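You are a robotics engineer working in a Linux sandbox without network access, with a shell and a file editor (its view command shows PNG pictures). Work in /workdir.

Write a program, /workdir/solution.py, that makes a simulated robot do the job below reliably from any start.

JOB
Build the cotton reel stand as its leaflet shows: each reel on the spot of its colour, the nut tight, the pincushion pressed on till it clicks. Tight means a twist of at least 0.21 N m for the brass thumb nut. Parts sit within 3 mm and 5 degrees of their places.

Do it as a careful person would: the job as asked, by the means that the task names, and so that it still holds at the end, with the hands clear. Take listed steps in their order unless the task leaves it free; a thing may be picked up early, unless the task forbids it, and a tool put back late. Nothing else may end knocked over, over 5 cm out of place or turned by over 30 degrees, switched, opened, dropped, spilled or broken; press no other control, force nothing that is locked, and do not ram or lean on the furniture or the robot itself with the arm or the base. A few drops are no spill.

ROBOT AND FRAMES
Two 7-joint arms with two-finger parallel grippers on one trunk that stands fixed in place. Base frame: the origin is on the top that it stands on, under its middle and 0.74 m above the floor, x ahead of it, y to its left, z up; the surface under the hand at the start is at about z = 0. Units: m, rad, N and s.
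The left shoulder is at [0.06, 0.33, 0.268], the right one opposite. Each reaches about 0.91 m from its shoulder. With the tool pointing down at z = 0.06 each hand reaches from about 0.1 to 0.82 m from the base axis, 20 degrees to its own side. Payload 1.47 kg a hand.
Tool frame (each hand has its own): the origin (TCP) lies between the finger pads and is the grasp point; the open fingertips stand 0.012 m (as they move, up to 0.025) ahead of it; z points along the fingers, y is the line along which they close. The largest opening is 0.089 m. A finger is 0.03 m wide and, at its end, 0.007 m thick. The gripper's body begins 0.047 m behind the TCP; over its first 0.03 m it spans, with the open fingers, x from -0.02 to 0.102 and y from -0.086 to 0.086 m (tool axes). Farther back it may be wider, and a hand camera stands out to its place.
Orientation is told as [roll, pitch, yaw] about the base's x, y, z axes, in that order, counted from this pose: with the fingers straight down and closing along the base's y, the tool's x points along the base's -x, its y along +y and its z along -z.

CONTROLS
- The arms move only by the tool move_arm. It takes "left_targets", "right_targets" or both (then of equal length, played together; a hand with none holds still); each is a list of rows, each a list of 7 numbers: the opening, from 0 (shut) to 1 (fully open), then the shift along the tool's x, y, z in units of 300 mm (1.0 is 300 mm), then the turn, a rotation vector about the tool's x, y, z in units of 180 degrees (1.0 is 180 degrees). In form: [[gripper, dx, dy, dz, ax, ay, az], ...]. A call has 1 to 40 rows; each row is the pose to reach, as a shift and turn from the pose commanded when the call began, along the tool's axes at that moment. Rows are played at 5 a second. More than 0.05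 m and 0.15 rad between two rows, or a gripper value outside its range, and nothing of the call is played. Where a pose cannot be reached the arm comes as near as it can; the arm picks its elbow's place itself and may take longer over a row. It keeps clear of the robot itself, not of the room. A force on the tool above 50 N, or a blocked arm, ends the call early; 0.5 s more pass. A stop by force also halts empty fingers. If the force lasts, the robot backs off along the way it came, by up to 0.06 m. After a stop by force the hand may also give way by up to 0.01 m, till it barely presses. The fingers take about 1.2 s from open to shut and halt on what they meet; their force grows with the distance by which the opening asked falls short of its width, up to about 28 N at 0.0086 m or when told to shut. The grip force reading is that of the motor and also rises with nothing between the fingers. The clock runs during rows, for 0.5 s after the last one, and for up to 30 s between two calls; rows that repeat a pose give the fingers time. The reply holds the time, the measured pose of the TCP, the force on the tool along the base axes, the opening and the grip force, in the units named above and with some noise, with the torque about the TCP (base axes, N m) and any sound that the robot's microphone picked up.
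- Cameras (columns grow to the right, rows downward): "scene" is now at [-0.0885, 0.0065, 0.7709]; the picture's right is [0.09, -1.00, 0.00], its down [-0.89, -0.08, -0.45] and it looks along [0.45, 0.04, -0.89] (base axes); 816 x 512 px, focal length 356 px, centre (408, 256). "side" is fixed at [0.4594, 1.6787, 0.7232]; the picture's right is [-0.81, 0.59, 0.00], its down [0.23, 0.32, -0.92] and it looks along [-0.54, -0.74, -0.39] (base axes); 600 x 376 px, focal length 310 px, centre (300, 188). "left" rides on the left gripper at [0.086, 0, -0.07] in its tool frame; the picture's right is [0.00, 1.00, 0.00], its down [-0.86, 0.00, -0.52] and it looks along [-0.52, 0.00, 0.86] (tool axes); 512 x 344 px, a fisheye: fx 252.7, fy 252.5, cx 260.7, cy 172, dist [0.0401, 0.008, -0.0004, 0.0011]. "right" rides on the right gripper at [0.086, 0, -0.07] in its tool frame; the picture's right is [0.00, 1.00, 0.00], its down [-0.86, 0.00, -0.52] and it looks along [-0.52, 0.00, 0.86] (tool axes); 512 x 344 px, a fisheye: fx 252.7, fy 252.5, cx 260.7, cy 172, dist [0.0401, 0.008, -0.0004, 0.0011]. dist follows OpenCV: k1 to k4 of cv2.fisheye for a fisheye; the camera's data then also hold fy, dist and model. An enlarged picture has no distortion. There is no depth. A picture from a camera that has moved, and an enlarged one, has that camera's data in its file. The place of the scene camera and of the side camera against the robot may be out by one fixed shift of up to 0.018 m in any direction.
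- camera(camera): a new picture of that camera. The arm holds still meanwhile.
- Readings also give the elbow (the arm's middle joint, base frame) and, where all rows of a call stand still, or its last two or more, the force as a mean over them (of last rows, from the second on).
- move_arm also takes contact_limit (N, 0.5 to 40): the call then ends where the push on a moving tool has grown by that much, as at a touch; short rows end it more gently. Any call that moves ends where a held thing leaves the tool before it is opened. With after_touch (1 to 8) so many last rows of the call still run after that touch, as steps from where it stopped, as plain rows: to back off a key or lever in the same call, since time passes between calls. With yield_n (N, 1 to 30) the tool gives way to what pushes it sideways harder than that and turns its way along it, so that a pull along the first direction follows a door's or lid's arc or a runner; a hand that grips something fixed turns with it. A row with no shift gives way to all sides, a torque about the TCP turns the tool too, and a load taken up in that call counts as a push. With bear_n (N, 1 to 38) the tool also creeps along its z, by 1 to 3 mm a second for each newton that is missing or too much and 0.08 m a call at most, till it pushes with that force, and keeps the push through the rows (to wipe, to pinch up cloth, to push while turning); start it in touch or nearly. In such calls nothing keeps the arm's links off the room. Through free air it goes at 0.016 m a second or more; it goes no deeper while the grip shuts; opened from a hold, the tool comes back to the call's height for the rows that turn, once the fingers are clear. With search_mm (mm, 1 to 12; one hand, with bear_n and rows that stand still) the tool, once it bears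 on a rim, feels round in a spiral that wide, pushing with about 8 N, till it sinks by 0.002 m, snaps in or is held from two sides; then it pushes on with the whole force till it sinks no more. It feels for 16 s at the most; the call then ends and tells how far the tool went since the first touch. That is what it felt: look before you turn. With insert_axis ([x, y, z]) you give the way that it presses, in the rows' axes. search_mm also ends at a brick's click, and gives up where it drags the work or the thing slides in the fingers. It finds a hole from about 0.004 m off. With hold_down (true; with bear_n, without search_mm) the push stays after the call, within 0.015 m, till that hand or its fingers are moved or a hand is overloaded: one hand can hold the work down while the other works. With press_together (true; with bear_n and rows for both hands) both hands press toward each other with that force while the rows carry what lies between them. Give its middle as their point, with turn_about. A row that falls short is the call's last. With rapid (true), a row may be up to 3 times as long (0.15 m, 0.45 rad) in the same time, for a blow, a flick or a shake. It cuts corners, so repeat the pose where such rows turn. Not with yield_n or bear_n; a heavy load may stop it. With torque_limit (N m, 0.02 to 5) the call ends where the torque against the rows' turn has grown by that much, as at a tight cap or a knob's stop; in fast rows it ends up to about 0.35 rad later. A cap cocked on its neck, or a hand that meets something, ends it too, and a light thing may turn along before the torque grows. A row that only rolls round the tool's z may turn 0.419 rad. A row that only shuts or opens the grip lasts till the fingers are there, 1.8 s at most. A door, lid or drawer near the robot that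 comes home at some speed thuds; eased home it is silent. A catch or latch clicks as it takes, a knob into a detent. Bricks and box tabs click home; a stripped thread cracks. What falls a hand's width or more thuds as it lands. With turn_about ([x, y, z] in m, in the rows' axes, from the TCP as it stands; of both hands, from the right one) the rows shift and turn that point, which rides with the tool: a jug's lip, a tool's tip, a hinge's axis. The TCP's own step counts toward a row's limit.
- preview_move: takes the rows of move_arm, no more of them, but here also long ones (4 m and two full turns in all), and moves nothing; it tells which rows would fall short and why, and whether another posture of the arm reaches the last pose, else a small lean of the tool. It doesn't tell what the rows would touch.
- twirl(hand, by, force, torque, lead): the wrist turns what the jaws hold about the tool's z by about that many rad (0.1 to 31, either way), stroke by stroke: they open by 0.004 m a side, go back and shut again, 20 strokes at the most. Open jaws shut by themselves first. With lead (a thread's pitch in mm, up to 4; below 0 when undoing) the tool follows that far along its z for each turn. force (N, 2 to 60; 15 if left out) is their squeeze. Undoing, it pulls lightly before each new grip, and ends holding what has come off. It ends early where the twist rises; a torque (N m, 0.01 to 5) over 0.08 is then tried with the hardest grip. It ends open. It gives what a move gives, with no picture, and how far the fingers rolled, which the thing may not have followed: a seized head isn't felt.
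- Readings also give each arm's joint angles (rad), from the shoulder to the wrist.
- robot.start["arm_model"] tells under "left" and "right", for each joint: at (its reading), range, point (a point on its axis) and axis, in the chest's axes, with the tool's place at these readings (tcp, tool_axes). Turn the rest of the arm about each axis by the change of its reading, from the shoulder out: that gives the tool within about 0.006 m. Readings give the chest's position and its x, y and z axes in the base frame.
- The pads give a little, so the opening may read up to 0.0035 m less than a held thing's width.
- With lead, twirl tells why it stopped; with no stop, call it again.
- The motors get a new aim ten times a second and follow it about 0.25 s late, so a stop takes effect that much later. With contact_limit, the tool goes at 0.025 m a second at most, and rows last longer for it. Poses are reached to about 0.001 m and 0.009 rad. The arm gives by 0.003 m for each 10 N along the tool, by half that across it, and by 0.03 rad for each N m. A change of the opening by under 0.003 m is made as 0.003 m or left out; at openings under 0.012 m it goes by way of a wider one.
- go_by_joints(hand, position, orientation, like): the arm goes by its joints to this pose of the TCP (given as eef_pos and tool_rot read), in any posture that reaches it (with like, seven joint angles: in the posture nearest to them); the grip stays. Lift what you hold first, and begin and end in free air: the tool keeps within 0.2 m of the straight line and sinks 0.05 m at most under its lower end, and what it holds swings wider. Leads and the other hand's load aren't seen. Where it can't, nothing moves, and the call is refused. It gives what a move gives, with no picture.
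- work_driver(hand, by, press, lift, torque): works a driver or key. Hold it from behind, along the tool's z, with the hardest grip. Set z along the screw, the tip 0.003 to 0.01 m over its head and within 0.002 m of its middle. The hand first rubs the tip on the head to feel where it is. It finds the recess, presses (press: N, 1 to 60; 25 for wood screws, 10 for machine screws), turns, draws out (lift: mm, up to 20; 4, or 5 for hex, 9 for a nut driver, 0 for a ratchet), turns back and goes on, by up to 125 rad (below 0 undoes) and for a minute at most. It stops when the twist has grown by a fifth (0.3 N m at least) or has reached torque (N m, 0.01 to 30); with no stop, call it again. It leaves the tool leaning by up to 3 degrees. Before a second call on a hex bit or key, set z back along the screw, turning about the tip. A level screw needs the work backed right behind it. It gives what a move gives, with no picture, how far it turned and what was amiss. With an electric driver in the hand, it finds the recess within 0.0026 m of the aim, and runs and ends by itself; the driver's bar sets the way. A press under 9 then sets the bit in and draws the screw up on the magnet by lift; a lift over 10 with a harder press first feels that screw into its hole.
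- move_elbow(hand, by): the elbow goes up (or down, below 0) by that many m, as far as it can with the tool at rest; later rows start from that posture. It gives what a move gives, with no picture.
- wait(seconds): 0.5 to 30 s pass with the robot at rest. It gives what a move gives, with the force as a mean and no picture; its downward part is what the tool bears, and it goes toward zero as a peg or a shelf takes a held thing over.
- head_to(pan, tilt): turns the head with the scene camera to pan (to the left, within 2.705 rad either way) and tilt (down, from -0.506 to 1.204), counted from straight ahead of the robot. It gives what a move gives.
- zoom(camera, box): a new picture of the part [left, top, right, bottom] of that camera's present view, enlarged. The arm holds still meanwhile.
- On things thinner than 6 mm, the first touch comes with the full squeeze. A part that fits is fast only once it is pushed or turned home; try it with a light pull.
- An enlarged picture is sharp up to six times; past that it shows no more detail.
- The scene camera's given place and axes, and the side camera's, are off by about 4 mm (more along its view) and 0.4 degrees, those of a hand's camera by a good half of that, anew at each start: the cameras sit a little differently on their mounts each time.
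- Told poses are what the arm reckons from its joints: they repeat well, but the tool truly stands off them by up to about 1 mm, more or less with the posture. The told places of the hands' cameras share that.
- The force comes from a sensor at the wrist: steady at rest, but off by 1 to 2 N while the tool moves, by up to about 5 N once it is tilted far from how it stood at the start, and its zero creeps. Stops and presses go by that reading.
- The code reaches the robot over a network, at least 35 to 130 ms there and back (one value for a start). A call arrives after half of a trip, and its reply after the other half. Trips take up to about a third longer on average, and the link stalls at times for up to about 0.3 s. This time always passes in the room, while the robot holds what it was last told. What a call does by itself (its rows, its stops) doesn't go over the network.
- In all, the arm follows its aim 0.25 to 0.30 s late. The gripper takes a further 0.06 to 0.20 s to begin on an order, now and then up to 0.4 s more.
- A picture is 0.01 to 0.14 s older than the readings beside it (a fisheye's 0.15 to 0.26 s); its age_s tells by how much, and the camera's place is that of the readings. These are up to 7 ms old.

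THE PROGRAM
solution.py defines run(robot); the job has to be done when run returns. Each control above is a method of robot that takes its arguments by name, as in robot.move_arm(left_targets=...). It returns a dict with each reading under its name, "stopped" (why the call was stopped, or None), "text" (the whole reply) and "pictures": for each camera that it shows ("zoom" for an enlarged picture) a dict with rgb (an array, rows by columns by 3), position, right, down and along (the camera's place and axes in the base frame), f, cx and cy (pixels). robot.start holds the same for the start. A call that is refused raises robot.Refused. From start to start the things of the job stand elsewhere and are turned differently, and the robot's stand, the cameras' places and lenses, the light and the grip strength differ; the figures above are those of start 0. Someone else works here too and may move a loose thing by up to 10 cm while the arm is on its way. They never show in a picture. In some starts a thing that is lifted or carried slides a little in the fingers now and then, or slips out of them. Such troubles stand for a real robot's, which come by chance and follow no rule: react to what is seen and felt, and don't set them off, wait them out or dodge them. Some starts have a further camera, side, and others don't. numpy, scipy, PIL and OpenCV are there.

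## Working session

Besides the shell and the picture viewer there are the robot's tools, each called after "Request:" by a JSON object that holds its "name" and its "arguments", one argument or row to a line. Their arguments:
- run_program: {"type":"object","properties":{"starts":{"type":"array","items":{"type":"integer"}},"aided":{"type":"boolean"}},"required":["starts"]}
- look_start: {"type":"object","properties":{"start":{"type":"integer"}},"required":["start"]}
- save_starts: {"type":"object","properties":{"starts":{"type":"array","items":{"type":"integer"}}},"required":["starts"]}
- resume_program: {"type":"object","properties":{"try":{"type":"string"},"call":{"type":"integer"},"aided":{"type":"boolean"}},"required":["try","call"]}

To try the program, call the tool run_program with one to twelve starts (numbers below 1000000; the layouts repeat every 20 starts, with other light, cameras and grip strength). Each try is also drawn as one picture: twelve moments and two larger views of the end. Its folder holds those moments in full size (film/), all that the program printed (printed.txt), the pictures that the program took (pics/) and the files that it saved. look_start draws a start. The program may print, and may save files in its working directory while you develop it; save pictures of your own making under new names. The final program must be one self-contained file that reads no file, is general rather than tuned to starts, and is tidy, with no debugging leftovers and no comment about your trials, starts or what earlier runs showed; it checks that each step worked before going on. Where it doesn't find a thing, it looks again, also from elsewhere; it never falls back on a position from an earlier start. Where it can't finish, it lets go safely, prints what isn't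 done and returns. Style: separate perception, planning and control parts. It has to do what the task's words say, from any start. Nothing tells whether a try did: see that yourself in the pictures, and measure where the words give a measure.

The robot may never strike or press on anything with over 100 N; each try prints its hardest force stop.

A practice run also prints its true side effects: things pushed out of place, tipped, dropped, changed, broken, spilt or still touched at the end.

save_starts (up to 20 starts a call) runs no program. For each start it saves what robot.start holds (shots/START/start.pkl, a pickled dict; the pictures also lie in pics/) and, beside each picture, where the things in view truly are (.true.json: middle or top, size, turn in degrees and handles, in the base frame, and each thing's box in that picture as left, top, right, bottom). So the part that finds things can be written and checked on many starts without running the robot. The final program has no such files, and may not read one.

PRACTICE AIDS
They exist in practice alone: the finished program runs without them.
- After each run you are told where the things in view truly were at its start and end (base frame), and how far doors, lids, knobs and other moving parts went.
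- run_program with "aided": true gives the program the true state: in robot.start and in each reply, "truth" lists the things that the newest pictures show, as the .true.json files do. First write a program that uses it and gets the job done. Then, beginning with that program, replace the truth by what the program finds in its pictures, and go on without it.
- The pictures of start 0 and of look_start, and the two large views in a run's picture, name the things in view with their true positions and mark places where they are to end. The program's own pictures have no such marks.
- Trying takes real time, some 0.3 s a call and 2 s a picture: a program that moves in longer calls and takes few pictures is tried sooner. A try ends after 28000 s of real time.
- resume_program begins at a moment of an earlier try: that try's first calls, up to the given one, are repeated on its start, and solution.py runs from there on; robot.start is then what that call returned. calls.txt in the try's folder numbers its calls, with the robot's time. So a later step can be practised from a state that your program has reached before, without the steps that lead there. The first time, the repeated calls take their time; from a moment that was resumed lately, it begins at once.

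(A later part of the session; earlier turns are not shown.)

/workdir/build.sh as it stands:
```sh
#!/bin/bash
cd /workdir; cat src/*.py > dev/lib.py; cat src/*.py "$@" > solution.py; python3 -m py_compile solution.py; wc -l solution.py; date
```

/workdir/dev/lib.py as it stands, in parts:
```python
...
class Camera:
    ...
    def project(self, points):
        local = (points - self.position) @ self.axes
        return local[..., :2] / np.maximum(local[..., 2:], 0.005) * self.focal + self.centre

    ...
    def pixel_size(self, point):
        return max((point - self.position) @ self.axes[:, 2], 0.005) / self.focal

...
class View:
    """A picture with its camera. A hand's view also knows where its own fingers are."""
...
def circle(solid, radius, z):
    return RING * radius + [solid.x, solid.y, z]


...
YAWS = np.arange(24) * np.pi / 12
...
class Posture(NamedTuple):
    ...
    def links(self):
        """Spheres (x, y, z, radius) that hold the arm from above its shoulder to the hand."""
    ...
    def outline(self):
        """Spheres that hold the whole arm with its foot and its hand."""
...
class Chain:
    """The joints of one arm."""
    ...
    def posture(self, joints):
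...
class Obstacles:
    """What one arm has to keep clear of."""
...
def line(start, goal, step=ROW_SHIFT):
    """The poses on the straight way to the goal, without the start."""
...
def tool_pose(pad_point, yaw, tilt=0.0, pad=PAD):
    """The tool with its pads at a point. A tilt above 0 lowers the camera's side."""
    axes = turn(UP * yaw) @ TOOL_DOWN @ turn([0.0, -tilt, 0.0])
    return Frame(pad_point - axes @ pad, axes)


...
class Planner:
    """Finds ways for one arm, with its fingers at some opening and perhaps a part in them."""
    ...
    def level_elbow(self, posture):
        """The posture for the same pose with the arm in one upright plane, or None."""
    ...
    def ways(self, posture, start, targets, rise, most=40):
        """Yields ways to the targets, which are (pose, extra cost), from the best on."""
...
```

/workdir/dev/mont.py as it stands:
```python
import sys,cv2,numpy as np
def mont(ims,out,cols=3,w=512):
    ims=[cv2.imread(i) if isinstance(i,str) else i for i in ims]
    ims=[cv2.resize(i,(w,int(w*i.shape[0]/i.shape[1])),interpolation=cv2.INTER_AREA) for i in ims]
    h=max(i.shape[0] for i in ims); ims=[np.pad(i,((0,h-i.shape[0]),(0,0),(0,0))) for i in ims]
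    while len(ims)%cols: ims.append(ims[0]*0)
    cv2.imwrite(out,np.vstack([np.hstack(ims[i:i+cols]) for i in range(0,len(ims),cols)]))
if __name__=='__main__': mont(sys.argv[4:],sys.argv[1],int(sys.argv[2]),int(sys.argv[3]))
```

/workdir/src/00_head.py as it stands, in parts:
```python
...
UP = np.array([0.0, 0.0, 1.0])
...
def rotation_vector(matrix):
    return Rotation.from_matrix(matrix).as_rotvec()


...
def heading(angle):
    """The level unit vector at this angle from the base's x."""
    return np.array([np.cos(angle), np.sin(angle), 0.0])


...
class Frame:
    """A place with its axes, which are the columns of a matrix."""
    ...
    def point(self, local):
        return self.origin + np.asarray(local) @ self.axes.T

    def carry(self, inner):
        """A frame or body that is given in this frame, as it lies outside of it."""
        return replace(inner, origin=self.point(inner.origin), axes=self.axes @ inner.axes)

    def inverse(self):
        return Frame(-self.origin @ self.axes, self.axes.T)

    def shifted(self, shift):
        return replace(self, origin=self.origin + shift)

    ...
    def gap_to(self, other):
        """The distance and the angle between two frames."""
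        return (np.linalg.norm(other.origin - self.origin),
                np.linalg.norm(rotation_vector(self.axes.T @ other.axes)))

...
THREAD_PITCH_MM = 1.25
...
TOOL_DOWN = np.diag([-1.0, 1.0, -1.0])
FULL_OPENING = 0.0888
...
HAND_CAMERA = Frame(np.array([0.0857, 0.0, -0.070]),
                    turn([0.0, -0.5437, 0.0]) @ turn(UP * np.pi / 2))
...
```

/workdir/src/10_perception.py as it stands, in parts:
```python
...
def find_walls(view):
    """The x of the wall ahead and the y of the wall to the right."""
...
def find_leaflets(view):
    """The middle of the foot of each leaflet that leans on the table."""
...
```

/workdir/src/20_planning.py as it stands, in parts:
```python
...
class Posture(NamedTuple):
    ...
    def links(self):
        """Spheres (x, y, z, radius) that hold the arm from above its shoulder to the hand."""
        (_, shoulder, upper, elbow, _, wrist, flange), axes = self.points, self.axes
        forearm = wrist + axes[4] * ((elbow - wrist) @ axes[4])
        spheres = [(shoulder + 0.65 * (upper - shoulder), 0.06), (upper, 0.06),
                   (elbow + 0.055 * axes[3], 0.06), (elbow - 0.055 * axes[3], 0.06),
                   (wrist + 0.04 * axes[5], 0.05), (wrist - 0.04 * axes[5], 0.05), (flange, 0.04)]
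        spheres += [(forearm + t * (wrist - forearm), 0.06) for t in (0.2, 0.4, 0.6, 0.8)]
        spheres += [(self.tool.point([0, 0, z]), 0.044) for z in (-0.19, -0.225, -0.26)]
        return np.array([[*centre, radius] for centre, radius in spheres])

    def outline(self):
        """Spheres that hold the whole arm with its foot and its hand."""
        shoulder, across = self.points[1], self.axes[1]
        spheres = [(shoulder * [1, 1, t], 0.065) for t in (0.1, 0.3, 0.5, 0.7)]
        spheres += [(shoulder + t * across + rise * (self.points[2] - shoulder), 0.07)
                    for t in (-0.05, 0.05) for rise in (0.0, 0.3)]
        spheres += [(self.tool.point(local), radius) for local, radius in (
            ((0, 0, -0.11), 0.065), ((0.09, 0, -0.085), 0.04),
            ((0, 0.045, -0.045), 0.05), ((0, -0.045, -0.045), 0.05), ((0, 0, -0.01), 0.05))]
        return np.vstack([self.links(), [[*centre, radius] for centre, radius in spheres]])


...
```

View /tmp/m.png

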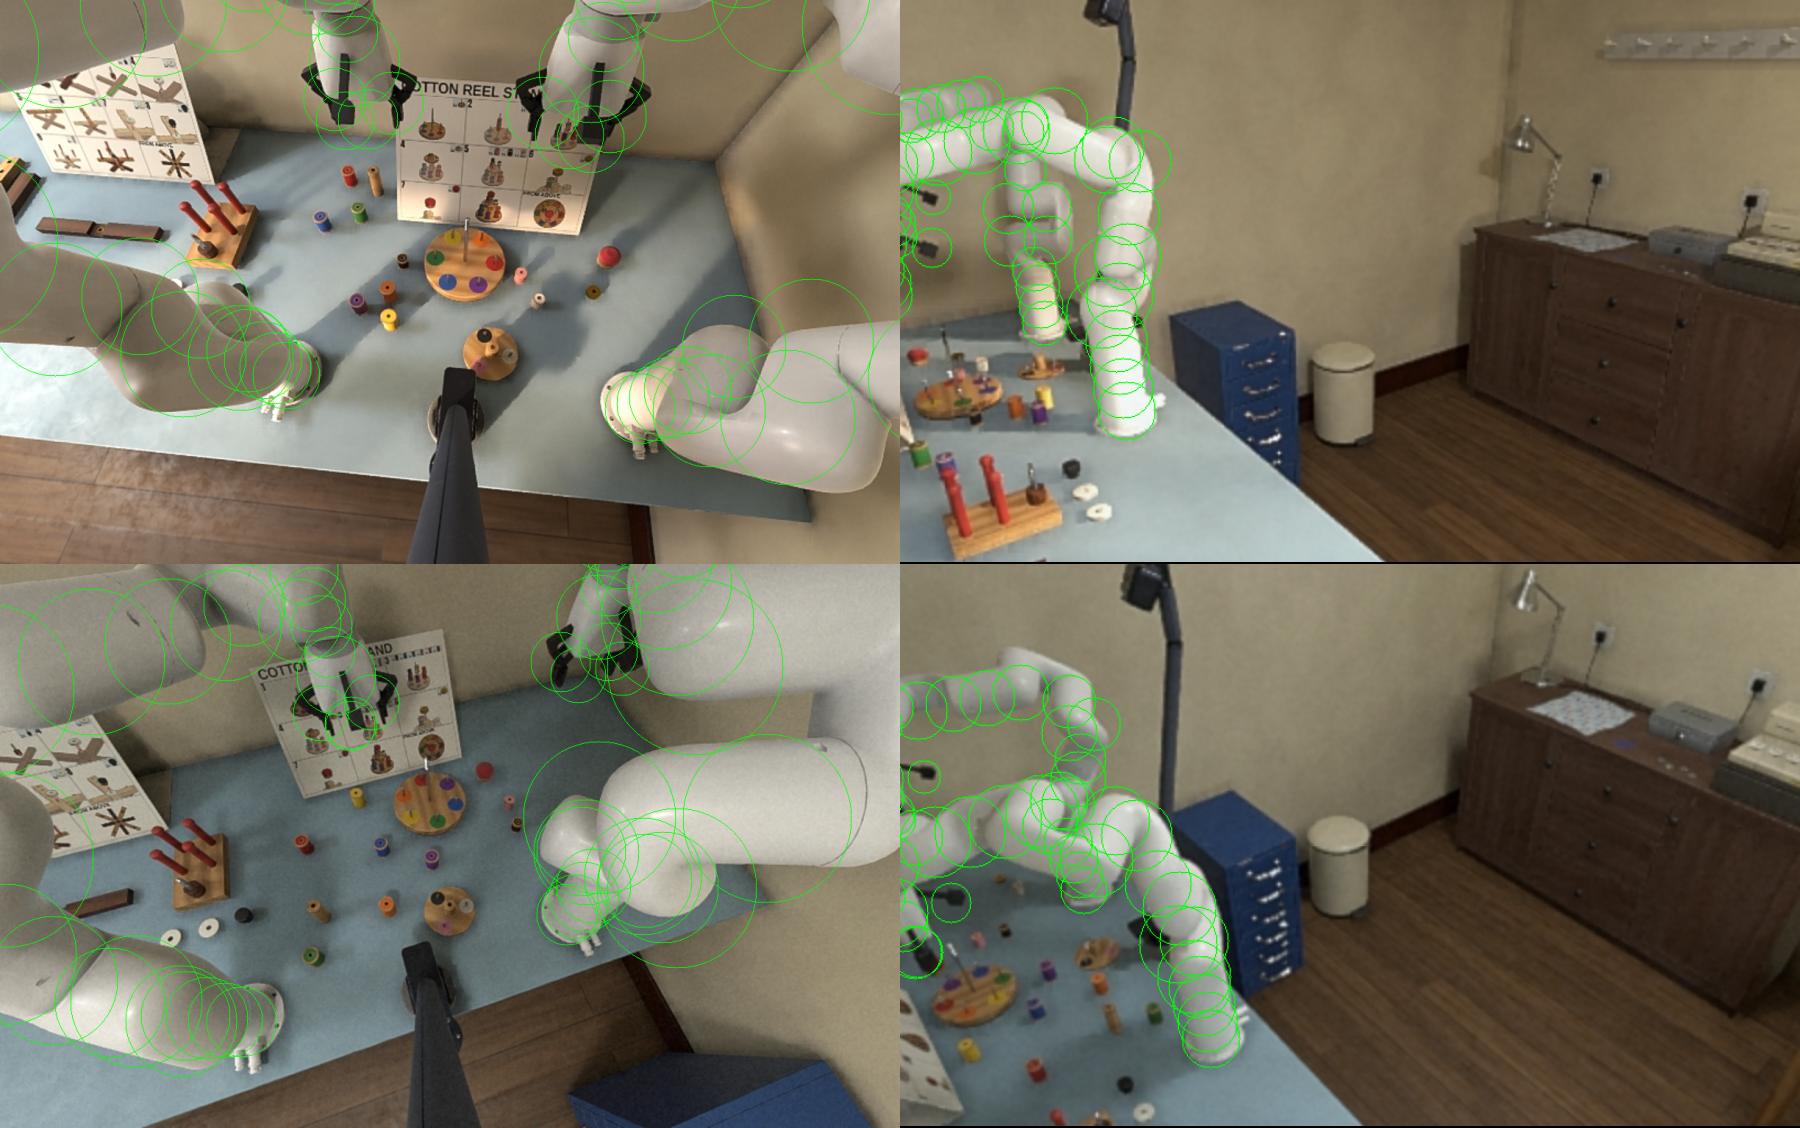

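```bash
cd /workdir/dev; cat > t_arm.py <<'EOF'
from lib import *
import pickle
from mont import mont
ims=[]
for s in range(20):
    st=pickle.load(open(f'../shots/{s}/start.pkl','rb'))
    if 'side' not in st['pictures']: continue
    v=View(st['pictures']['side']); im=np.ascontiguousarray(st['pictures']['side']['rgb'][...,::-1]); k=4
    im=cv2.resize(im,None,fx=k,fy=k,interpolation=cv2.INTER_CUBIC); us=[]
    for h in('left','right'):
        c=Chain(st['arm_model'][h],st['chest position']); P=c.posture(np.array(st[h+'_joint angles']))
        for i,sp in enumerate(P.links()):
            u=v.camera.project(sp[:3]); r=sp[3]/v.camera.pixel_size(sp[:3])
            cv2.circle(im,tuple(np.int32(u*k)),int(r*k),(0,0,255) if i in(2,3) else (0,255,0),1)
        us.append(v.camera.project(P.points[3])*k)
    u=np.int32(np.mean(us,0)); ims.append(im[max(0,u[1]-150):max(0,u[1]-150)+400,max(0,u[0]-300):max(0,u[0]-300)+500])
mont(ims[:6],'/tmp/m.png',3,500)
EOF
python3 t_arm.py
```

```text
(no output)
```

View /tmp/m.png

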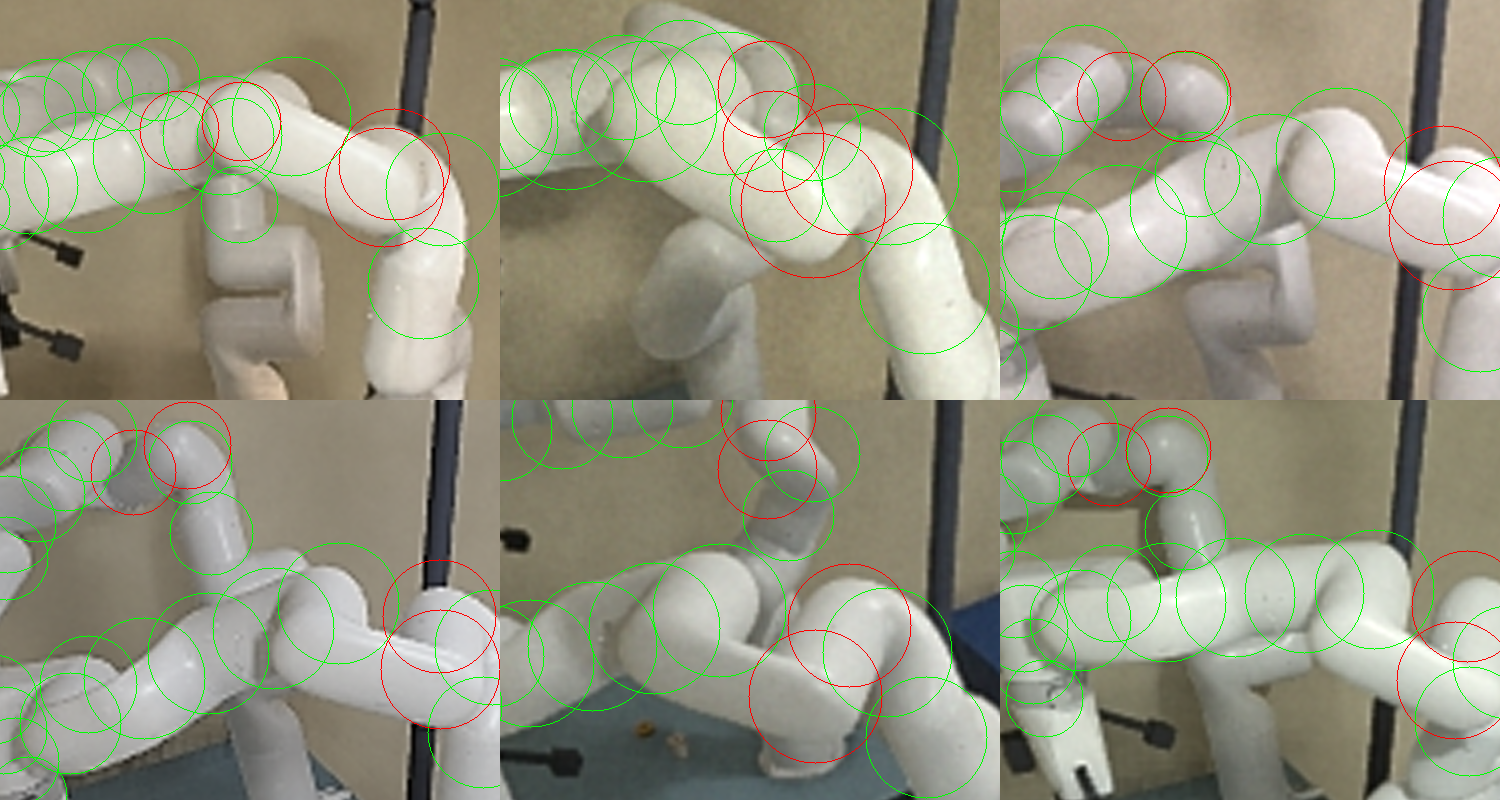

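```bash
cd /workdir; python3 - <<'EOF'
p='src/20_planning.py'; s=open(p).read()
s=s.replace('''        spheres += [(forearm + t * (wrist - forearm), 0.06) for t in (0.2, 0.4, 0.6, 0.8)]
''','''        spheres += [(forearm + t * (wrist - forearm), 0.055) for t in (0.3, 0.45, 0.6, 0.8)]
        spheres += [(forearm + 0.27 * (wrist - forearm) + side * axes[3], 0.05)
                    for side in (-0.065, 0.065)]
''')
s=s.replace('''shoulder + t * across + rise * (self.points[2] - shoulder), 0.07)
                    for t in (-0.05, 0.05) for rise in (0.0, 0.3)]''','''shoulder + t * across + rise * (self.points[2] - shoulder), 0.065)
                    for t in (-0.07, 0.0, 0.07) for rise in (0.0, 0.35)]''')
open(p,'w').write(s)
EOF
cat runs/005_start0/printed.txt | head -30 | cut -c1-330; cat dev/e5.py | head -60; python3 - <<'EOF'
import pickle
L=pickle.load(open('/workdir/runs/005_start0/log.pkl','rb'))
print([(l[0],l[1]) for l in L]); print(L[3][2]['text']); print({k:v for k,v in L[3][3].items() if k!='rgb'})
EOF
```

```text
t=1.9 go right [ 0.42 -0.33  0.33] err mm [-0.4 -0.4  0. ] mrad [ 3.3  1.3 -1. ] F [0.0, 0.1, 0.2] T [-0.02, 0.01, -0.01] op 0.0888 0.2 []
[0.4233, 0.1874, 0.3096] [0.3378 0.1868 0.38  ] [0.0, -0.002, 0.001] [ 0.5187 -0.0004 -0.855 ]
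[0.4233, 0.1875, 0.3096] [0.3378 0.1868 0.38  ] [0.0, -0.002, 0.001] [ 0.5186 -0.0004 -0.855 ]
[0.4219, 0.1871, 0.3096] [0.3364 0.1868 0.3797] [0.0, -0.002, 0.001] [ 0.5187 -0.0002 -0.8549]
[0.422, 0.1871, 0.3097] [0.3365 0.1868 0.3797] [0.0, -0.002, 0.001] [ 0.5187 -0.0001 -0.8549]
[0.422, 0.1872, 0.3097] [0.3365 0.1868 0.3797] [0.0, -0.002, 0.001] [ 0.5187 -0.0001 -0.8549]
[0.4211, 0.1871, 0.3095] [0.3358 0.1866 0.3797] [0.0, -0.002, 0.001] [ 0.5189 -0.0005 -0.8549]
[0.4212, 0.1872, 0.3095] [0.3359 0.1866 0.3797] [0.0, -0.002, 0.001] [ 0.5188 -0.0004 -0.8549]
[0.4212, 0.1872, 0.3095] [0.3359 0.1866 0.3797] [0.0, -0.002, 0.001] [ 0.5189 -0.0004 -0.8549]
t=13.3 go left [0.5134 0.2353 0.29  ] err mm [-0.2 -0.3 -0.3] mrad [-1.7  5.1  1.9] F [0.1, 0.1, 0.1] T [-0.02, 0.0, -0.01] op 0.046 0.1 []
t=15.4 go left [0.5134 0.2353 0.126 ] err mm [0.4 0.7 0.3] mrad [ 1.3 -1.5 -2.1] F [0.1, 0.1, 0.0] T [-0.01, 0.03, 0.0] op 0.046 0.0 []
t=19.0 go left [0.5134 0.2353 0.066 ] err mm [-0.2  0.2 -0.3] mrad [ 1.3 -1.5 -2.1] F [-0.1, 0.1, 0.3] T [-0.01, -0.01, 0.0] op 0.046 0.0 []
grip 0 20.4 0.024 27.8 [0.0, -0.2, 0.3] []
t=22.5 go left [0.5132 0.2355 0.29  ] err mm [-0.3 -0.1 -0.4] mrad [0.3 2.8 0. ] F [0.1, 0.0, -0.6] T [-0.01, 0.02, 0.0] op 0.024 27.2 []
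t=24.9 go left [0.3286 0.0093 0.29  ] err mm [ 0.9 -0.4 -0.4] mrad [ 2.8 -0.2 -2.1] F [0.1, 0.1, -0.4] T [-0.03, 0.03, 0.0] op 0.024 27.7 []
t=26.1 go left [0.3286 0.0093 0.265 ] err mm [ 0.2 -0.1  0.7] mrad [-7.3 -2.2  6.9] F [0.1, -0.1, -0.3] T [0.01, 0.02, 0.0] op 0.024 28.2 []
t=28.2 go left [0.3286 0.0093 0.15  ] err mm [-0.2  0.3 93.8] mrad [-7.   0.6  6.9] F [-0.4, 0.4, -0.1] T [0.02, 0.03, 0.0] op 0.024 27.8 ["stopped in row 1 (left hand): the force on the tool changed by as much as was asked; the commanded pose now lies on the row's line, as far along as the tool got"]
t=30.9 go left [0.3286 0.0093 0.09  ] err mm [  0.2   0.7 119.4] mrad [-7.   0.6  6.9] F [-0.3, 0.2, -0.2] T [0.01, 0.01, 0.01] op 0.024 28.0 ["stopped in row 2 (left hand): the force on the tool changed by as much as was asked; the commanded pose now lies on the row's line, as far along as the tool got"]
grip 0.45 32.5 0.0404 0.2 [0.3, 0.2, 0.1] ['heard: thud']
t=33.8 go left [0.3292 0.0096 0.29  ] err mm [-0.7 -0.3  0.7] mrad [-5.3 -4.5 -5. ] F [0.1, 0.1, -0.1] T [-0.01, 0.02, 0.0] op 0.04 0.0 []
t=36.0 go left [0.4333 0.2615 0.26  ] err mm [ 0.2  1.2 -0.3] mrad [ 1.5  2.6 -0.2] F [-0.1, -0.1, 0.2] T [0.02, -0.02, 0.0] op 0.052 0.1 []
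t=38.0 go left [0.4333 0.2615 0.095 ] err mm [ 0.4 -0.1  0.7] mrad [ 2.2 -0.1 -0.2] F [0.1, 0.1, 0.2] T [-0.03, 0.02, -0.01] op 0.052 0.0 []
t=41.6 go left [0.4333 0.2615 0.035 ] err mm [ 0.3 -0.  -0.4] mrad [ 4.5 -0.3 -0.2] F [0.3, 0.0, 0.2] T [-0.01, 0.05, 0.01] op 0.052 0.0 []
grip 0 43.3 0.0296 28.3 [0.0, 0.1, 0.3] []
t=45.3 go left [0.4336 0.2615 0.26  ] err mm [-0.9  0.9 -0.3] mrad [-4.5  0.3  2. ] F [0.4, -0.2, 0.0] T [0.01, 0.05, 0.0] op 0.0296 27.6 []
t=47.5 go left [0.3286 0.0733 0.26  ] err mm [-0.2 -0.9  0.6] mrad [-1.  -1.7  1.8] F [0.3, -0.1, 0.1] T [0.01, 0.05, 0.0] op 0.0296 27.8 []
t=49.4 go left [0.3286 0.0733 0.12  ] err mm [-0.   1.4  0.1] mrad [0.  0.  1.8] F [0.2, -0.1, 0.1] T [0.01, 0.03, 0.0] op 0.0296 28.0 []
t=52.9 go left [0.3286 0.0733 0.059 ] err mm [ 0.1 -0.4  1.6] mrad [0.  0.  1.8] F [-0.1, 0.0, 1.0] T [0.02, 0.04, 0.0] op 0.0296 27.6 ["stopped in row 4 (left hand): the force on the tool changed by as much as was asked; the commanded pose now lies on the row's line, as far along as the tool got"]
grip 0.49549549549549543 54.3 0.0436 0.0 [0.1, -0.1, 0.5] []
t=56.0 go left [0.3287 0.0729 0.26  ] err mm [-0.4  0.2 -0.2] mrad [-1.  -1.7 -0. ] F [-0.1, -0.3, -0.6] T [0.06, 0.01, 0.0] op 0.0436 0.1 []
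def run(robot):
    a=A(robot); B=(0.32862,0.00929); a.g['right']=0.5
    r=robot.twirl(hand='right',by=9,lead=1.25,torque=0.3); show(a,r); print(r['stopped'])
    a.grip('right',0)
    show(a,robot.move_arm(right_targets=[[0,0,0,0,0,0,0.01*k/np.pi] for k in range(1,21)]+[[0,0,0,0,0,0,0.2/np.pi]]*3,torque_limit=0.3))
    a.grip('right',0.5); up(a,'right',0.26); show(a,a.last)
    c=(0.3717,-0.3037); R=ori(np.radians(-60)); h='right'
    a.go(h,[c[0],c[1],0.26],R,g=0.8); a.go(h,[c[0],c[1],0.09],R,hold=2); a.pic(h,[160,90,360,290],'pre')
    a.go(h,[c[0],c[1],0.026],R,contact_limit=8,hold=2); a.grip(h,0);  a.pic(h,[160,140,360,340],'grasp')
    up(a,h,0.26); a.pic(h,[160,140,360,340],'held')
    a.go(h,[B[0],B[1],0.26],R); a.go(h,[B[0],B[1],0.225],R,hold=2); a.pic(h,[110,30,410,330],'hover')
    for lim in (5,10,20,30):
        a.go(h,[B[0],B[1],0.18],R,step=0.002,contact_limit=lim,hold=2); show(a,a.last)
    a.save(); print('done'+' '*1500)
[('step', 'left'), ('step', 'left'), ('step', 'left'), ('step', 'left'), ('step', 'left'), ('step', 'left'), ('step', 'left'), ('step', 'left'), ('pre', 'left'), ('grasp', 'left'), ('held', 'left'), ('hover', 'left'), ('down', 'left'), ('down', 'left'), ('', 'scene'), ('after', 'left'), ('pre', 'left'), ('grasp', 'left'), ('held', 'left'), ('hover', 'left'), ('down', 'left'), ('pre', 'right'), ('grasp', 'right'), ('held', 'right'), ('hover', 'right'), ('down', 'right'), ('pre', 'right'), ('grasp', 'right'), ('held', 'right'), ('hover', 'right'), ('down', 'right')]
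time_s: 6.6
left_eef_pos: [0.422, 0.1871, 0.3097]
left_tool_rot: [0.0, -0.002, 0.001]
left_force: [0.2, 0.0, 0.0]
left_ft_torque: [0.0, 0.03, -0.01]
left_opening: 0.0888
left_finger_force: 0.0
left_joint angles: [0.679, -0.318, -0.26, 2.117, -0.084, 1.332, -2.688]
left_elbow: [0.0351, 0.368, 0.5621]
right_eef_pos: [0.4195, -0.3301, 0.3299]
right_tool_rot: [0.0, 0.0, -0.599]
right_force: [0.1, 0.1, 0.0]
right_ft_torque: [-0.01, 0.01, -0.01]
right_opening: 0.0888
right_finger_force: 0.1
right_joint angles: [0.742, -0.503, -0.572, 2.136, -0.267, 1.443, -2.283]
right_elbow: [0.0029, -0.4199, 0.5461]
left joints allow a turn about the tool's z of: [0.349, -5.934]
chest position: [0.0001, -0.0, 0.2679]
chest axes: [[1.0, 0.0, 0.0], [0.0, 1.0, 0.0], [0.0, 0.0, 1.0]]
head pan, tilt: [0.091, 1.101]
{'position': array([0.3365, 0.1868, 0.3797]), 'right': array([-7.e-04,  1.e+00, -5.e-04]), 'down': array([0.855 , 0.0009, 0.5187]), 'along': array([ 5.187e-01, -1.000e-04, -8.549e-01]), 'f': 1246.6, 'cx': 311.9, 'cy': 370.5, 'age_s': 0.194}
```

```bash
cd /workdir; cat > src/30_control.py <<'EOF'


# ======================================================================================
# Control
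# ======================================================================================

MOST_ROWS = 40
SETTLE_ROWS = 2                                 # a picture is up to 0.26 s old
SCENE_ZOOM = 2.5


class Mishap(Exception):
    """A step went wrong in a way that a new attempt may mend."""


class Link:
    """The robot, with its latest readings."""

    def __init__(self, robot):
        self.robot = robot
        self.readings = dict(robot.start)

    def call(self, control, **arguments):
        try:
            reply = getattr(self.robot, control)(**arguments)
        except self.robot.Refused as refusal:
            raise Mishap(f"{control} was refused: {refusal}") from refusal
        if control != "preview_move":
            self.readings.update(reply)
        return reply

    def picture(self, camera, box=None):
        if box is None:
            return self.call("camera", camera=camera)["pictures"][camera]
        return self.call("zoom", camera=camera, box=[int(v) for v in box])["pictures"]["zoom"]


class Head:
    """The scene camera."""

    def __init__(self, link):
        self.link = link
        self.shift = np.zeros(3)                # how far its told place is out

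    def aim(self, pan):
        self.link.call("head_to", pan=pan, tilt=1.1)

    def look(self):
        return self._view(self.link.picture("scene"))

    def look_closely(self, points):
        """The whole view, made sharper round the points by four enlarged pictures."""
        whole = self.link.picture("scene")
        camera = self._view(whole).camera
        size = np.array(camera.size)
        pixels = np.clip(camera.project(points), 0, size)
        low, high = pixels.min(0), pixels.max(0)
        tile = np.minimum(size * ((high - low) / size).max() * 0.51, size)
        mosaic = dict(whole, **{key: whole[key] * SCENE_ZOOM for key in ("f", "cx", "cy")})
        canvas = cv2.resize(whole["rgb"], None, fx=SCENE_ZOOM, fy=SCENE_ZOOM)
        for corner in itertools.product(*zip(low, high - tile)):
            corner = np.clip(corner, 0, size - tile)
            part = self.link.picture("scene", [*corner, *(corner + tile)])
            scale = mosaic["f"] / part["f"]
            warp = [[scale, 0, mosaic["cx"] - 0.5 - scale * (part["cx"] - 0.5)],
                    [0, scale, mosaic["cy"] - 0.5 - scale * (part["cy"] - 0.5)]]
            cv2.warpAffine(part["rgb"], np.array(warp), canvas.shape[1::-1], canvas,
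                           borderMode=cv2.BORDER_TRANSPARENT)
        return self._view(dict(mosaic, rgb=canvas))

    def _view(self, picture):
        return View(dict(picture, position=np.add(picture["position"], self.shift)))


class Arm:
    """One arm with its fingers and its camera."""

    def __init__(self, link, side):
        self.link, self.side = link, side
        start = link.robot.start
        self.chain = Chain(start["arm_model"][side], start["chest position"])
        self.lens = start["pictures"][side]
        self.mount_error = np.zeros(6)
        self.pose = self.measured_pose          # as commanded: rows count from here
        self.width = min(self.opening, FULL_OPENING)
        self.held = None                        # the part in the fingers, in the tool's frame

    def reading(self, name):
        return np.array(self.link.readings[f"{self.side}_{name}"])

    @property
    def measured_pose(self):
        rotation = Rotation.from_euler("xyz", self.reading("tool_rot")).as_matrix()
        return Frame(self.reading("eef_pos"), rotation @ TOOL_DOWN)

    @property
    def opening(self):
        return float(self.reading("opening"))

    @property
    def posture(self):
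        return self.chain.posture(self.reading("joint angles"))

    def _rows(self, poses):
        rows, previous = [], np.zeros(3)
        for pose in map(self.pose.inverse().carry, poses):
            spin = rotation_vector(pose.axes)
            if np.linalg.norm(spin - previous) > np.pi:         # more than half a turn
                spin = spin * (1 - 2 * np.pi / np.linalg.norm(spin))
            previous = spin
            rows.append([self.width / FULL_OPENING, *(pose.origin / 0.3), *(spin / np.pi)])
        return {f"{self.side}_targets": np.array(rows).tolist()}

    def can_follow(self, poses):
        """Asks the robot whether it would reach all of the poses."""
        stride = -(-len(poses) // MOST_ROWS)
        reply = self.link.call("preview_move", **self._rows(poses[::-stride][::-1]))
        return f"{self.side} hand would fall short" not in reply

    def play(self, poses, **limits):
        """Plays one call's rows and keeps track of the commanded pose."""
        start, goal = self.pose, poses[-1]
        reply = self.link.call("move_arm", **self._rows(poses), **limits)
        self.pose, measured = goal, self.measured_pose
        if "row's line" in reply["text"]:
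            way = goal.origin - start.origin
            self.pose = goal.shifted(way * ((measured.origin - goal.origin) @ way)
                                     / max(way @ way, 1e-12))
        distance, angle = self.pose.gap_to(measured)
        if "measured one" in reply["text"] or distance > 0.004 or angle > 0.025:
            self.pose = measured
        return reply

    def travel(self, poses):
        """Follows the poses through free air and comes to rest."""
        poses = poses + poses[-1:] * SETTLE_ROWS
        for first in range(0, len(poses), MOST_ROWS):
            reply = self.play(poses[first:first + MOST_ROWS])
            if reply["stopped"]:
                raise Mishap(f"the {self.side} arm was stopped: {reply['stopped']}")
        if self.measured_pose.gap_to(poses[-1])[0] > 0.004:
            raise Mishap(f"the {self.side} arm fell short")

    def rise(self, height):
        self.travel(line(self.pose, self.pose.shifted(UP * height)))

    def feel_towards(self, goal, force, step=0.012):
        """Goes straight and slowly to the goal, or till the push has grown by the force."""
        return self.play(line(self.pose, goal, step)[:MOST_ROWS], contact_limit=force)

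    def set_width(self, width):
        """Opens the fingers to a width; 0 grips."""
        self.width = min(width, FULL_OPENING)
        self.play([self.pose])

    def take_posture(self, posture):
        """Moves the elbow while the tool stays where it is."""
        orientation = Rotation.from_matrix(self.pose.axes @ TOOL_DOWN).as_euler("xyz")
        self.link.call("go_by_joints", hand=self.side, position=self.pose.origin.tolist(),
                       orientation=orientation.tolist(), like=posture.joints.tolist())

    def twirl(self, angle, torque):
        reply = self.link.call("twirl", hand=self.side, by=angle, torque=torque,
                               lead=THREAD_PITCH_MM)
        self.pose, self.width = self.measured_pose, min(self.opening, FULL_OPENING)
        return reply

    def look(self, points):
        """An enlarged picture of the hand's camera that holds the points, as far as it can."""
        local = self.measured_pose.carry(HAND_CAMERA).inverse().point(points)
        local[:, 2] = np.maximum(local[:, 2], 0.01)
        lens, size = self.lens, np.array(self.lens["rgb"].shape[1::-1])
        matrix = np.array([[lens["f"], 0, lens["cx"]], [0, lens["fy"], lens["cy"]], [0, 0, 1]])
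        pixels = cv2.fisheye.distortPoints((local[:, :2] / local[:, 2:])[None], matrix,
                                           np.array(lens["dist"], float))[0]
        low, high = np.clip([pixels.min(0), pixels.max(0)], 0, size)
        side = np.clip((high - low).max(), 90, size.min())
        corner = np.clip((low + high - side) / 2, 0, size - side)
        picture = self.link.picture(self.side, [*corner, *(corner + side)])
        return View(picture, self.mount_error, self.opening)
EOF
cat > dev/s1.py <<'EOF'

import pickle,time
np.set_printoptions(precision=4,suppress=True,linewidth=200)
def run(robot):
    link=Link(robot); head=Head(link); arms=[Arm(link,s) for s in ('left','right')]
    T={t['name']:t for t in robot.start['truth']}
    head.aim(-0.12)
    v=head.look(); walls=find_walls(v); leaf=find_leaflets(v); out={'first':v.rgb.astype(np.uint8)}
    def obstacles(arm,things=np.empty((0,4))):
        other=[a for a in arms if a is not arm][0]
        return Obstacles(things,np.empty((0,4)),leaf,walls,np.array([[0,0,0.055,0.06],[0,0,0.04,0.9],[*arm.chain.shoulder[:2],0.065,0.33]]),other.posture.outline())
    t0=time.time()
    for arm in arms:
        sg=np.sign(arm.chain.shoulder[1])
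        targets=[(tool_pose(arm.chain.shoulder*[1,1,0]+0.27*heading(sg*b)+UP*0.48,yaw),-b) for b in (0.7,0.5,0.3,0.1) for yaw in YAWS[::2]]
        P=Planner(arm.chain,obstacles(arm),arm.opening)
        way=next((w for w in P.ways(arm.posture,arm.pose,targets,0.0) if arm.can_follow(w.poses)),None)
        if way is None: print('no park',arm.side); continue
        arm.travel(way.poses)
        print(arm.side,arm.pose.origin,'jerr',abs(way.posture.joints-arm.posture.joints).max().round(2),arm.posture.joints.round(2),end=' ')
        lv=P.level_elbow(arm.posture)
        if lv is not None:
            t=link.readings['time_s']; arm.take_posture(lv); print('->',arm.posture.joints.round(2),round(link.readings['time_s']-t,1),np.round(arm.pose.gap_to(arm.measured_pose),4))
    pics=[]
    orig=link.picture
    def pic(*a):
        p=orig(*a); pics.append(p); return p
    link.picture=pic
    region=np.array([(x,y,0) for x in (0.0,0.68) for y in (max(walls[1],-0.75),0.6)])
    v=head.look_closely(region)
    T.update({t['name']:t for t in link.readings['truth']})
    pickle.dump(dict(pics=pics,truth=T,readings={k:x for k,x in link.readings.items() if k!='pictures'}),open('survey.pkl','wb'))
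    print(np.round(walls,3),link.readings['time_s'],round(time.time()-t0,1))
EOF
./build.sh dev/s1.py
```

```text
1171 solution.py
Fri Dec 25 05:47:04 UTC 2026
```

Request:
{"name": "run_program", "arguments": {
  "starts": [0,1,10,19],
  "aided": true
}}

```text
start 0: the program ran to its end; ended at 15 s after 13 calls; force stops 0; side effects: none; picture: runs/010_start0/film.png
truly, at the start (base frame, m): reel stand base middle [0.328, 0.01, 0.09], turned -90.0 degrees; red cotton reel middle [0.538, 0.308, 0.023], turned 118.0 degrees; orange cotton reel middle [0.239, 0.161, 0.023], turned 82.0 degrees; yellow cotton reel middle [0.178, 0.149, 0.023], turned -92.0 degrees; green cotton reel middle [0.433, 0.262, 0.023], turned -12.0 degrees; blue cotton reel middle [0.399, 0.34, 0.023], turned 106.0 degrees; purple cotton reel middle [0.205, 0.218, 0.023], turned 113.0 degrees; small white cotton reel middle [0.252, -0.148, 0.016], turned 126.0 degrees; small black cotton reel middle [0.317, 0.144, 0.016], turned -45.0 degrees; small pink cotton reel middle [0.308, -0.111, 0.016], turned 3.0 degrees; turned column middle [0.513, 0.236, 0.04], turned 107.0 degrees; upper tier middle [0.135, -0.057, 0.022], turned -126.0 degrees; brass thumb nut middle [0.287, -0.266, 0.007], turned 40.0 degrees; pincushion middle [0.372, -0.303, 0.019], turned 131.0 degrees; reel stand leaflet middle [0.531, -0.035, 0.133], turned -90.0 degrees; red peg middle [0.408, 0.53, 0.065], turned 90.0 degrees
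truly, at the end (base frame, m): reel stand base middle [0.328, 0.01, 0.09], turned -90.0 degrees; red cotton reel middle [0.538, 0.308, 0.023], turned 118.0 degrees; orange cotton reel middle [0.239, 0.161, 0.023], turned 82.0 degrees; yellow cotton reel middle [0.178, 0.149, 0.023], turned -92.0 degrees; green cotton reel middle [0.433, 0.262, 0.023], turned -12.0 degrees; blue cotton reel middle [0.399, 0.34, 0.023], turned 106.0 degrees; purple cotton reel middle [0.205, 0.218, 0.023], turned 113.0 degrees; small white cotton reel middle [0.252, -0.148, 0.016], turned 126.0 degrees; small black cotton reel middle [0.317, 0.144, 0.016], turned -45.0 degrees; small pink cotton reel middle [0.308, -0.111, 0.016], turned 3.0 degrees; turned column middle [0.513, 0.236, 0.04], turned 107.0 degrees; upper tier middle [0.135, -0.057, 0.022], turned -126.0 degrees; brass thumb nut middle [0.287, -0.266, 0.007], turned 40.0 degrees; pincushion middle [0.372, -0.303, 0.019], turned 131.0 degrees; red peg middle [0.351, 0.53, 0.065], turned 90.0 degrees; red peg middle [0.351, 0.59, 0.065], turned 90.0 degrees
left [0.2666 0.5039 0.492 ] jerr 0.0 [ 0.09 -0.61 -0.41  1.73 -0.25  1.98 -1.92] -> [-0.65 -0.52 -0.02  1.74 -0.02  1.92 -2.25] 1.8 [0.0005 0.0029]
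right [ 0.2666 -0.5039  0.492 ] jerr 0.01 [ 0.38 -0.7  -0.52  1.71 -0.36  2.03 -1.76] -> [-0.65 -0.53 -0.03  1.75 -0.01  1.92 -2.25] 2.0 [0.0007 0.0052]
[ 0.722 -0.61 ] 13.7 11.4

start 1: the program ran to its end; ended at 13 s after 13 calls; force stops 0; side effects: none; picture: runs/010_start1/film.png
truly, at the start (base frame, m): reel stand base middle [0.357, -0.184, 0.09], turned -171.0 degrees; red cotton reel middle [0.364, 0.052, 0.023], turned -79.0 degrees; orange cotton reel middle [0.389, 0.157, 0.023], turned 91.0 degrees; yellow cotton reel middle [0.208, 0.103, 0.023], turned -25.0 degrees; green cotton reel middle [0.271, 0.115, 0.023], turned 62.0 degrees; blue cotton reel middle [0.367, 0.24, 0.023], turned -107.0 degrees; purple cotton reel middle [0.193, -0.155, 0.023], turned -129.0 degrees; small white cotton reel middle [0.182, -0.342, 0.016], turned -147.0 degrees; small black cotton reel middle [0.249, -0.316, 0.016], turned 103.0 degrees; small pink cotton reel middle [0.194, -0.226, 0.016], turned -156.0 degrees; turned column middle [0.446, -0.003, 0.04], turned 149.0 degrees; upper tier middle [0.25, -0.464, 0.022], turned 139.0 degrees; brass thumb nut middle [0.238, -0.031, 0.007], turned -116.0 degrees; pincushion middle [0.437, -0.403, 0.019], turned -136.0 degrees; reel stand leaflet middle [0.6, -0.119, 0.133], turned -92.0 degrees
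truly, at the end (base frame, m): reel stand base middle [0.357, -0.184, 0.09], turned -171.0 degrees; red cotton reel middle [0.364, 0.052, 0.023], turned -79.0 degrees; orange cotton reel middle [0.389, 0.157, 0.023], turned 91.0 degrees; yellow cotton reel middle [0.208, 0.103, 0.023], turned -25.0 degrees; green cotton reel middle [0.271, 0.115, 0.023], turned 62.0 degrees; blue cotton reel middle [0.367, 0.24, 0.023], turned -107.0 degrees; purple cotton reel middle [0.193, -0.155, 0.023], turned -129.0 degrees; small white cotton reel middle [0.182, -0.342, 0.016], turned -147.0 degrees; small black cotton reel middle [0.249, -0.316, 0.016], turned 103.0 degrees; small pink cotton reel middle [0.194, -0.226, 0.016], turned -156.0 degrees; turned column middle [0.446, -0.003, 0.04], turned 149.0 degrees; upper tier middle [0.25, -0.464, 0.022], turned 139.0 degrees; brass thumb nut middle [0.238, -0.031, 0.007], turned -116.0 degrees; pincushion middle [0.437, -0.403, 0.019], turned -136.0 degrees; red peg middle [0.401, 0.44, 0.065], turned 90.0 degrees
left [0.2663 0.5039 0.492 ] jerr 0.0 [-0.11 -0.57 -0.31  1.74 -0.18  1.95 -2.02] -> [-0.65 -0.52 -0.03  1.74 -0.01  1.92 -2.25] 1.4 [0.0008 0.0028]
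right [ 0.2663 -0.5039  0.492 ] jerr 0.02 [-1.06 -0.55  0.2   1.74  0.11  1.93  2.29] -> [-0.72 -0.52  0.01  1.74  0.    1.92  2.43] 1.2 [0.0006 0.002 ]
[ 0.77  -0.758] 12.3 10.7

start 10: the program ran to its end; ended at 14 s after 13 calls; force stops 0; side effects: none; picture: runs/010_start10/film.png
truly, at the start (base frame, m): reel stand base middle [0.288, -0.318, 0.09], turned -128.0 degrees; red cotton reel middle [0.464, -0.307, 0.023], turned -142.0 degrees; orange cotton reel middle [0.482, -0.075, 0.023], turned 123.0 degrees; yellow cotton reel middle [0.339, -0.051, 0.023], turned 108.0 degrees; green cotton reel middle [0.312, -0.16, 0.023], turned 91.0 degrees; blue cotton reel middle [0.541, 0.011, 0.023], turned 162.0 degrees; purple cotton reel middle [0.246, -0.116, 0.023], turned -144.0 degrees; small white cotton reel middle [0.127, -0.46, 0.016], turned 66.0 degrees; small black cotton reel middle [0.371, -0.65, 0.016], turned -148.0 degrees; small pink cotton reel middle [0.552, -0.604, 0.016], turned 170.0 degrees; turned column middle [0.447, 0.003, 0.04], turned 44.0 degrees; upper tier middle [0.363, -0.539, 0.022], turned -138.0 degrees; brass thumb nut middle [0.246, -0.629, 0.007], turned 34.0 degrees; pincushion middle [0.475, -0.664, 0.019], turned -74.0 degrees; red peg middle [0.458, 0.23, 0.065], turned 90.0 degrees; red peg middle [0.401, 0.23, 0.065], turned 90.0 degrees
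truly, at the end (base frame, m): reel stand base middle [0.288, -0.318, 0.09], turned -128.0 degrees; red cotton reel middle [0.464, -0.307, 0.023], turned -142.0 degrees; orange cotton reel middle [0.482, -0.075, 0.023], turned 123.0 degrees; yellow cotton reel middle [0.339, -0.051, 0.023], turned 108.0 degrees; green cotton reel middle [0.312, -0.16, 0.023], turned 91.0 degrees; blue cotton reel middle [0.541, 0.011, 0.023], turned 162.0 degrees; purple cotton reel middle [0.246, -0.116, 0.023], turned -144.0 degrees; small white cotton reel middle [0.127, -0.46, 0.016], turned 66.0 degrees; small black cotton reel middle [0.371, -0.65, 0.016], turned -148.0 degrees; small pink cotton reel middle [0.552, -0.604, 0.016], turned 170.0 degrees; turned column middle [0.447, 0.003, 0.04], turned 44.0 degrees; upper tier middle [0.363, -0.539, 0.022], turned -138.0 degrees; brass thumb nut middle [0.246, -0.629, 0.007], turned 34.0 degrees; pincushion middle [0.475, -0.664, 0.019], turned -74.0 degrees
left [0.2665 0.5037 0.492 ] jerr 0.02 [-0.21 -0.56 -0.26  1.74 -0.15  1.94 -2.06] -> [-0.65 -0.52 -0.02  1.74 -0.02  1.92 -2.25] 1.3 [0.0009 0.0028]
right [ 0.2665 -0.5041  0.492 ] jerr 0.02 [-1.1  -0.55  0.22  1.74  0.12  1.93  2.27] -> [-0.71 -0.52  0.    1.74  0.    1.92  2.43] 1.4 [0.0005 0.0049]
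[ 0.774 -0.926] 13.2 11.4

start 19: the program ran to its end; ended at 14 s after 13 calls; force stops 0; side effects: none; picture: runs/010_start19/film.png
truly, at the start (base frame, m): reel stand base middle [0.355, 0.011, 0.09], turned -85.0 degrees; red cotton reel middle [0.196, -0.042, 0.023], turned -165.0 degrees; orange cotton reel middle [0.258, 0.414, 0.023], turned 74.0 degrees; yellow cotton reel middle [0.379, 0.157, 0.023], turned 65.0 degrees; green cotton reel middle [0.393, 0.236, 0.023], turned 70.0 degrees; blue cotton reel middle [0.309, 0.184, 0.023], turned 41.0 degrees; purple cotton reel middle [0.135, 0.246, 0.023], turned -130.0 degrees; small white cotton reel middle [0.38, -0.419, 0.016], turned 134.0 degrees; small black cotton reel middle [0.322, -0.131, 0.016], turned 6.0 degrees; small pink cotton reel middle [0.149, 0.039, 0.016], turned 126.0 degrees; turned column middle [0.28, 0.287, 0.04], turned -129.0 degrees; upper tier middle [0.364, -0.245, 0.022], turned 118.0 degrees; brass thumb nut middle [0.042, -0.224, 0.007], turned 60.0 degrees; pincushion middle [0.242, -0.379, 0.019], turned 116.0 degrees; reel stand leaflet middle [0.577, 0.01, 0.133], turned -90.0 degrees; red peg middle [0.408, 0.53, 0.065], turned 90.0 degrees
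truly, at the end (base frame, m): reel stand base middle [0.355, 0.011, 0.09], turned -85.0 degrees; red cotton reel middle [0.196, -0.042, 0.023], turned -165.0 degrees; orange cotton reel middle [0.258, 0.414, 0.023], turned 74.0 degrees; yellow cotton reel middle [0.379, 0.157, 0.023], turned 65.0 degrees; green cotton reel middle [0.393, 0.236, 0.023], turned 70.0 degrees; blue cotton reel middle [0.309, 0.184, 0.023], turned 41.0 degrees; purple cotton reel middle [0.135, 0.246, 0.023], turned -130.0 degrees; small white cotton reel middle [0.38, -0.419, 0.016], turned 134.0 degrees; small black cotton reel middle [0.322, -0.131, 0.016], turned 6.0 degrees; small pink cotton reel middle [0.149, 0.039, 0.016], turned 126.0 degrees; turned column middle [0.28, 0.287, 0.04], turned -129.0 degrees; upper tier middle [0.364, -0.245, 0.022], turned 118.0 degrees; brass thumb nut middle [0.042, -0.224, 0.007], turned 60.0 degrees; pincushion middle [0.242, -0.379, 0.019], turned 116.0 degrees; red peg middle [0.351, 0.53, 0.065], turned 90.0 degrees; red peg middle [0.351, 0.59, 0.065], turned 90.0 degrees
left [0.2665 0.5041 0.492 ] jerr 0.01 [ 0.05 -0.6  -0.39  1.73 -0.23  1.97 -1.94] -> [-0.65 -0.52 -0.03  1.74 -0.01  1.92 -2.26] 1.7 [0.0008 0.0034]
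right [ 0.2665 -0.5037  0.492 ] jerr 0.02 [ 0.23 -0.65 -0.47  1.73 -0.3   2.   -1.85] -> [-0.65 -0.52 -0.03  1.74 -0.02  1.92 -2.25] 1.8 [0.0006 0.0059]
[ 0.718 -0.618] 13.0 10.7
```

```bash
cd /workdir; ls -la --time-style=full-iso runs/010_start*/survey.pkl; cd dev; cat > sv.py <<'EOF'
from lib import *
import pickle,glob
from layouts import things
np.set_printoptions(precision=4,suppress=True,linewidth=200)
class FakeLink:
    def __init__(s,pics): s.pics=list(pics)
    def picture(s,*a): return s.pics.pop(0)
def survey(s):
    d=pickle.load(open(sorted(glob.glob(f'/workdir/runs/*_start{s}/survey.pkl'))[-1],'rb'))
    whole=View(d['pics'][0]); h=Head(FakeLink(d['pics']))
    return d,whole,h.look_closely(np.array([(0,0,0),(.5,.5,0)]))
if __name__=='__main__':
    from mont import mont
    mont([survey(s)[2].rgb[...,::-1].astype(np.uint8) for s in (0,1,10,19)],'/tmp/m.png',2,1000)
EOF
python3 sv.py
```

```text
-rw-r--r-- 1 agent agent 6274645 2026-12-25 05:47:40.369585079 +0000 runs/010_start0/survey.pkl
-rw-r--r-- 1 agent agent 6274519 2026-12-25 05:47:39.957585097 +0000 runs/010_start1/survey.pkl
-rw-r--r-- 1 agent agent 6274329 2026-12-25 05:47:40.349585080 +0000 runs/010_start10/survey.pkl
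-rw-r--r-- 1 agent agent 6274592 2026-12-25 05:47:39.933585098 +0000 runs/010_start19/survey.pkl
```

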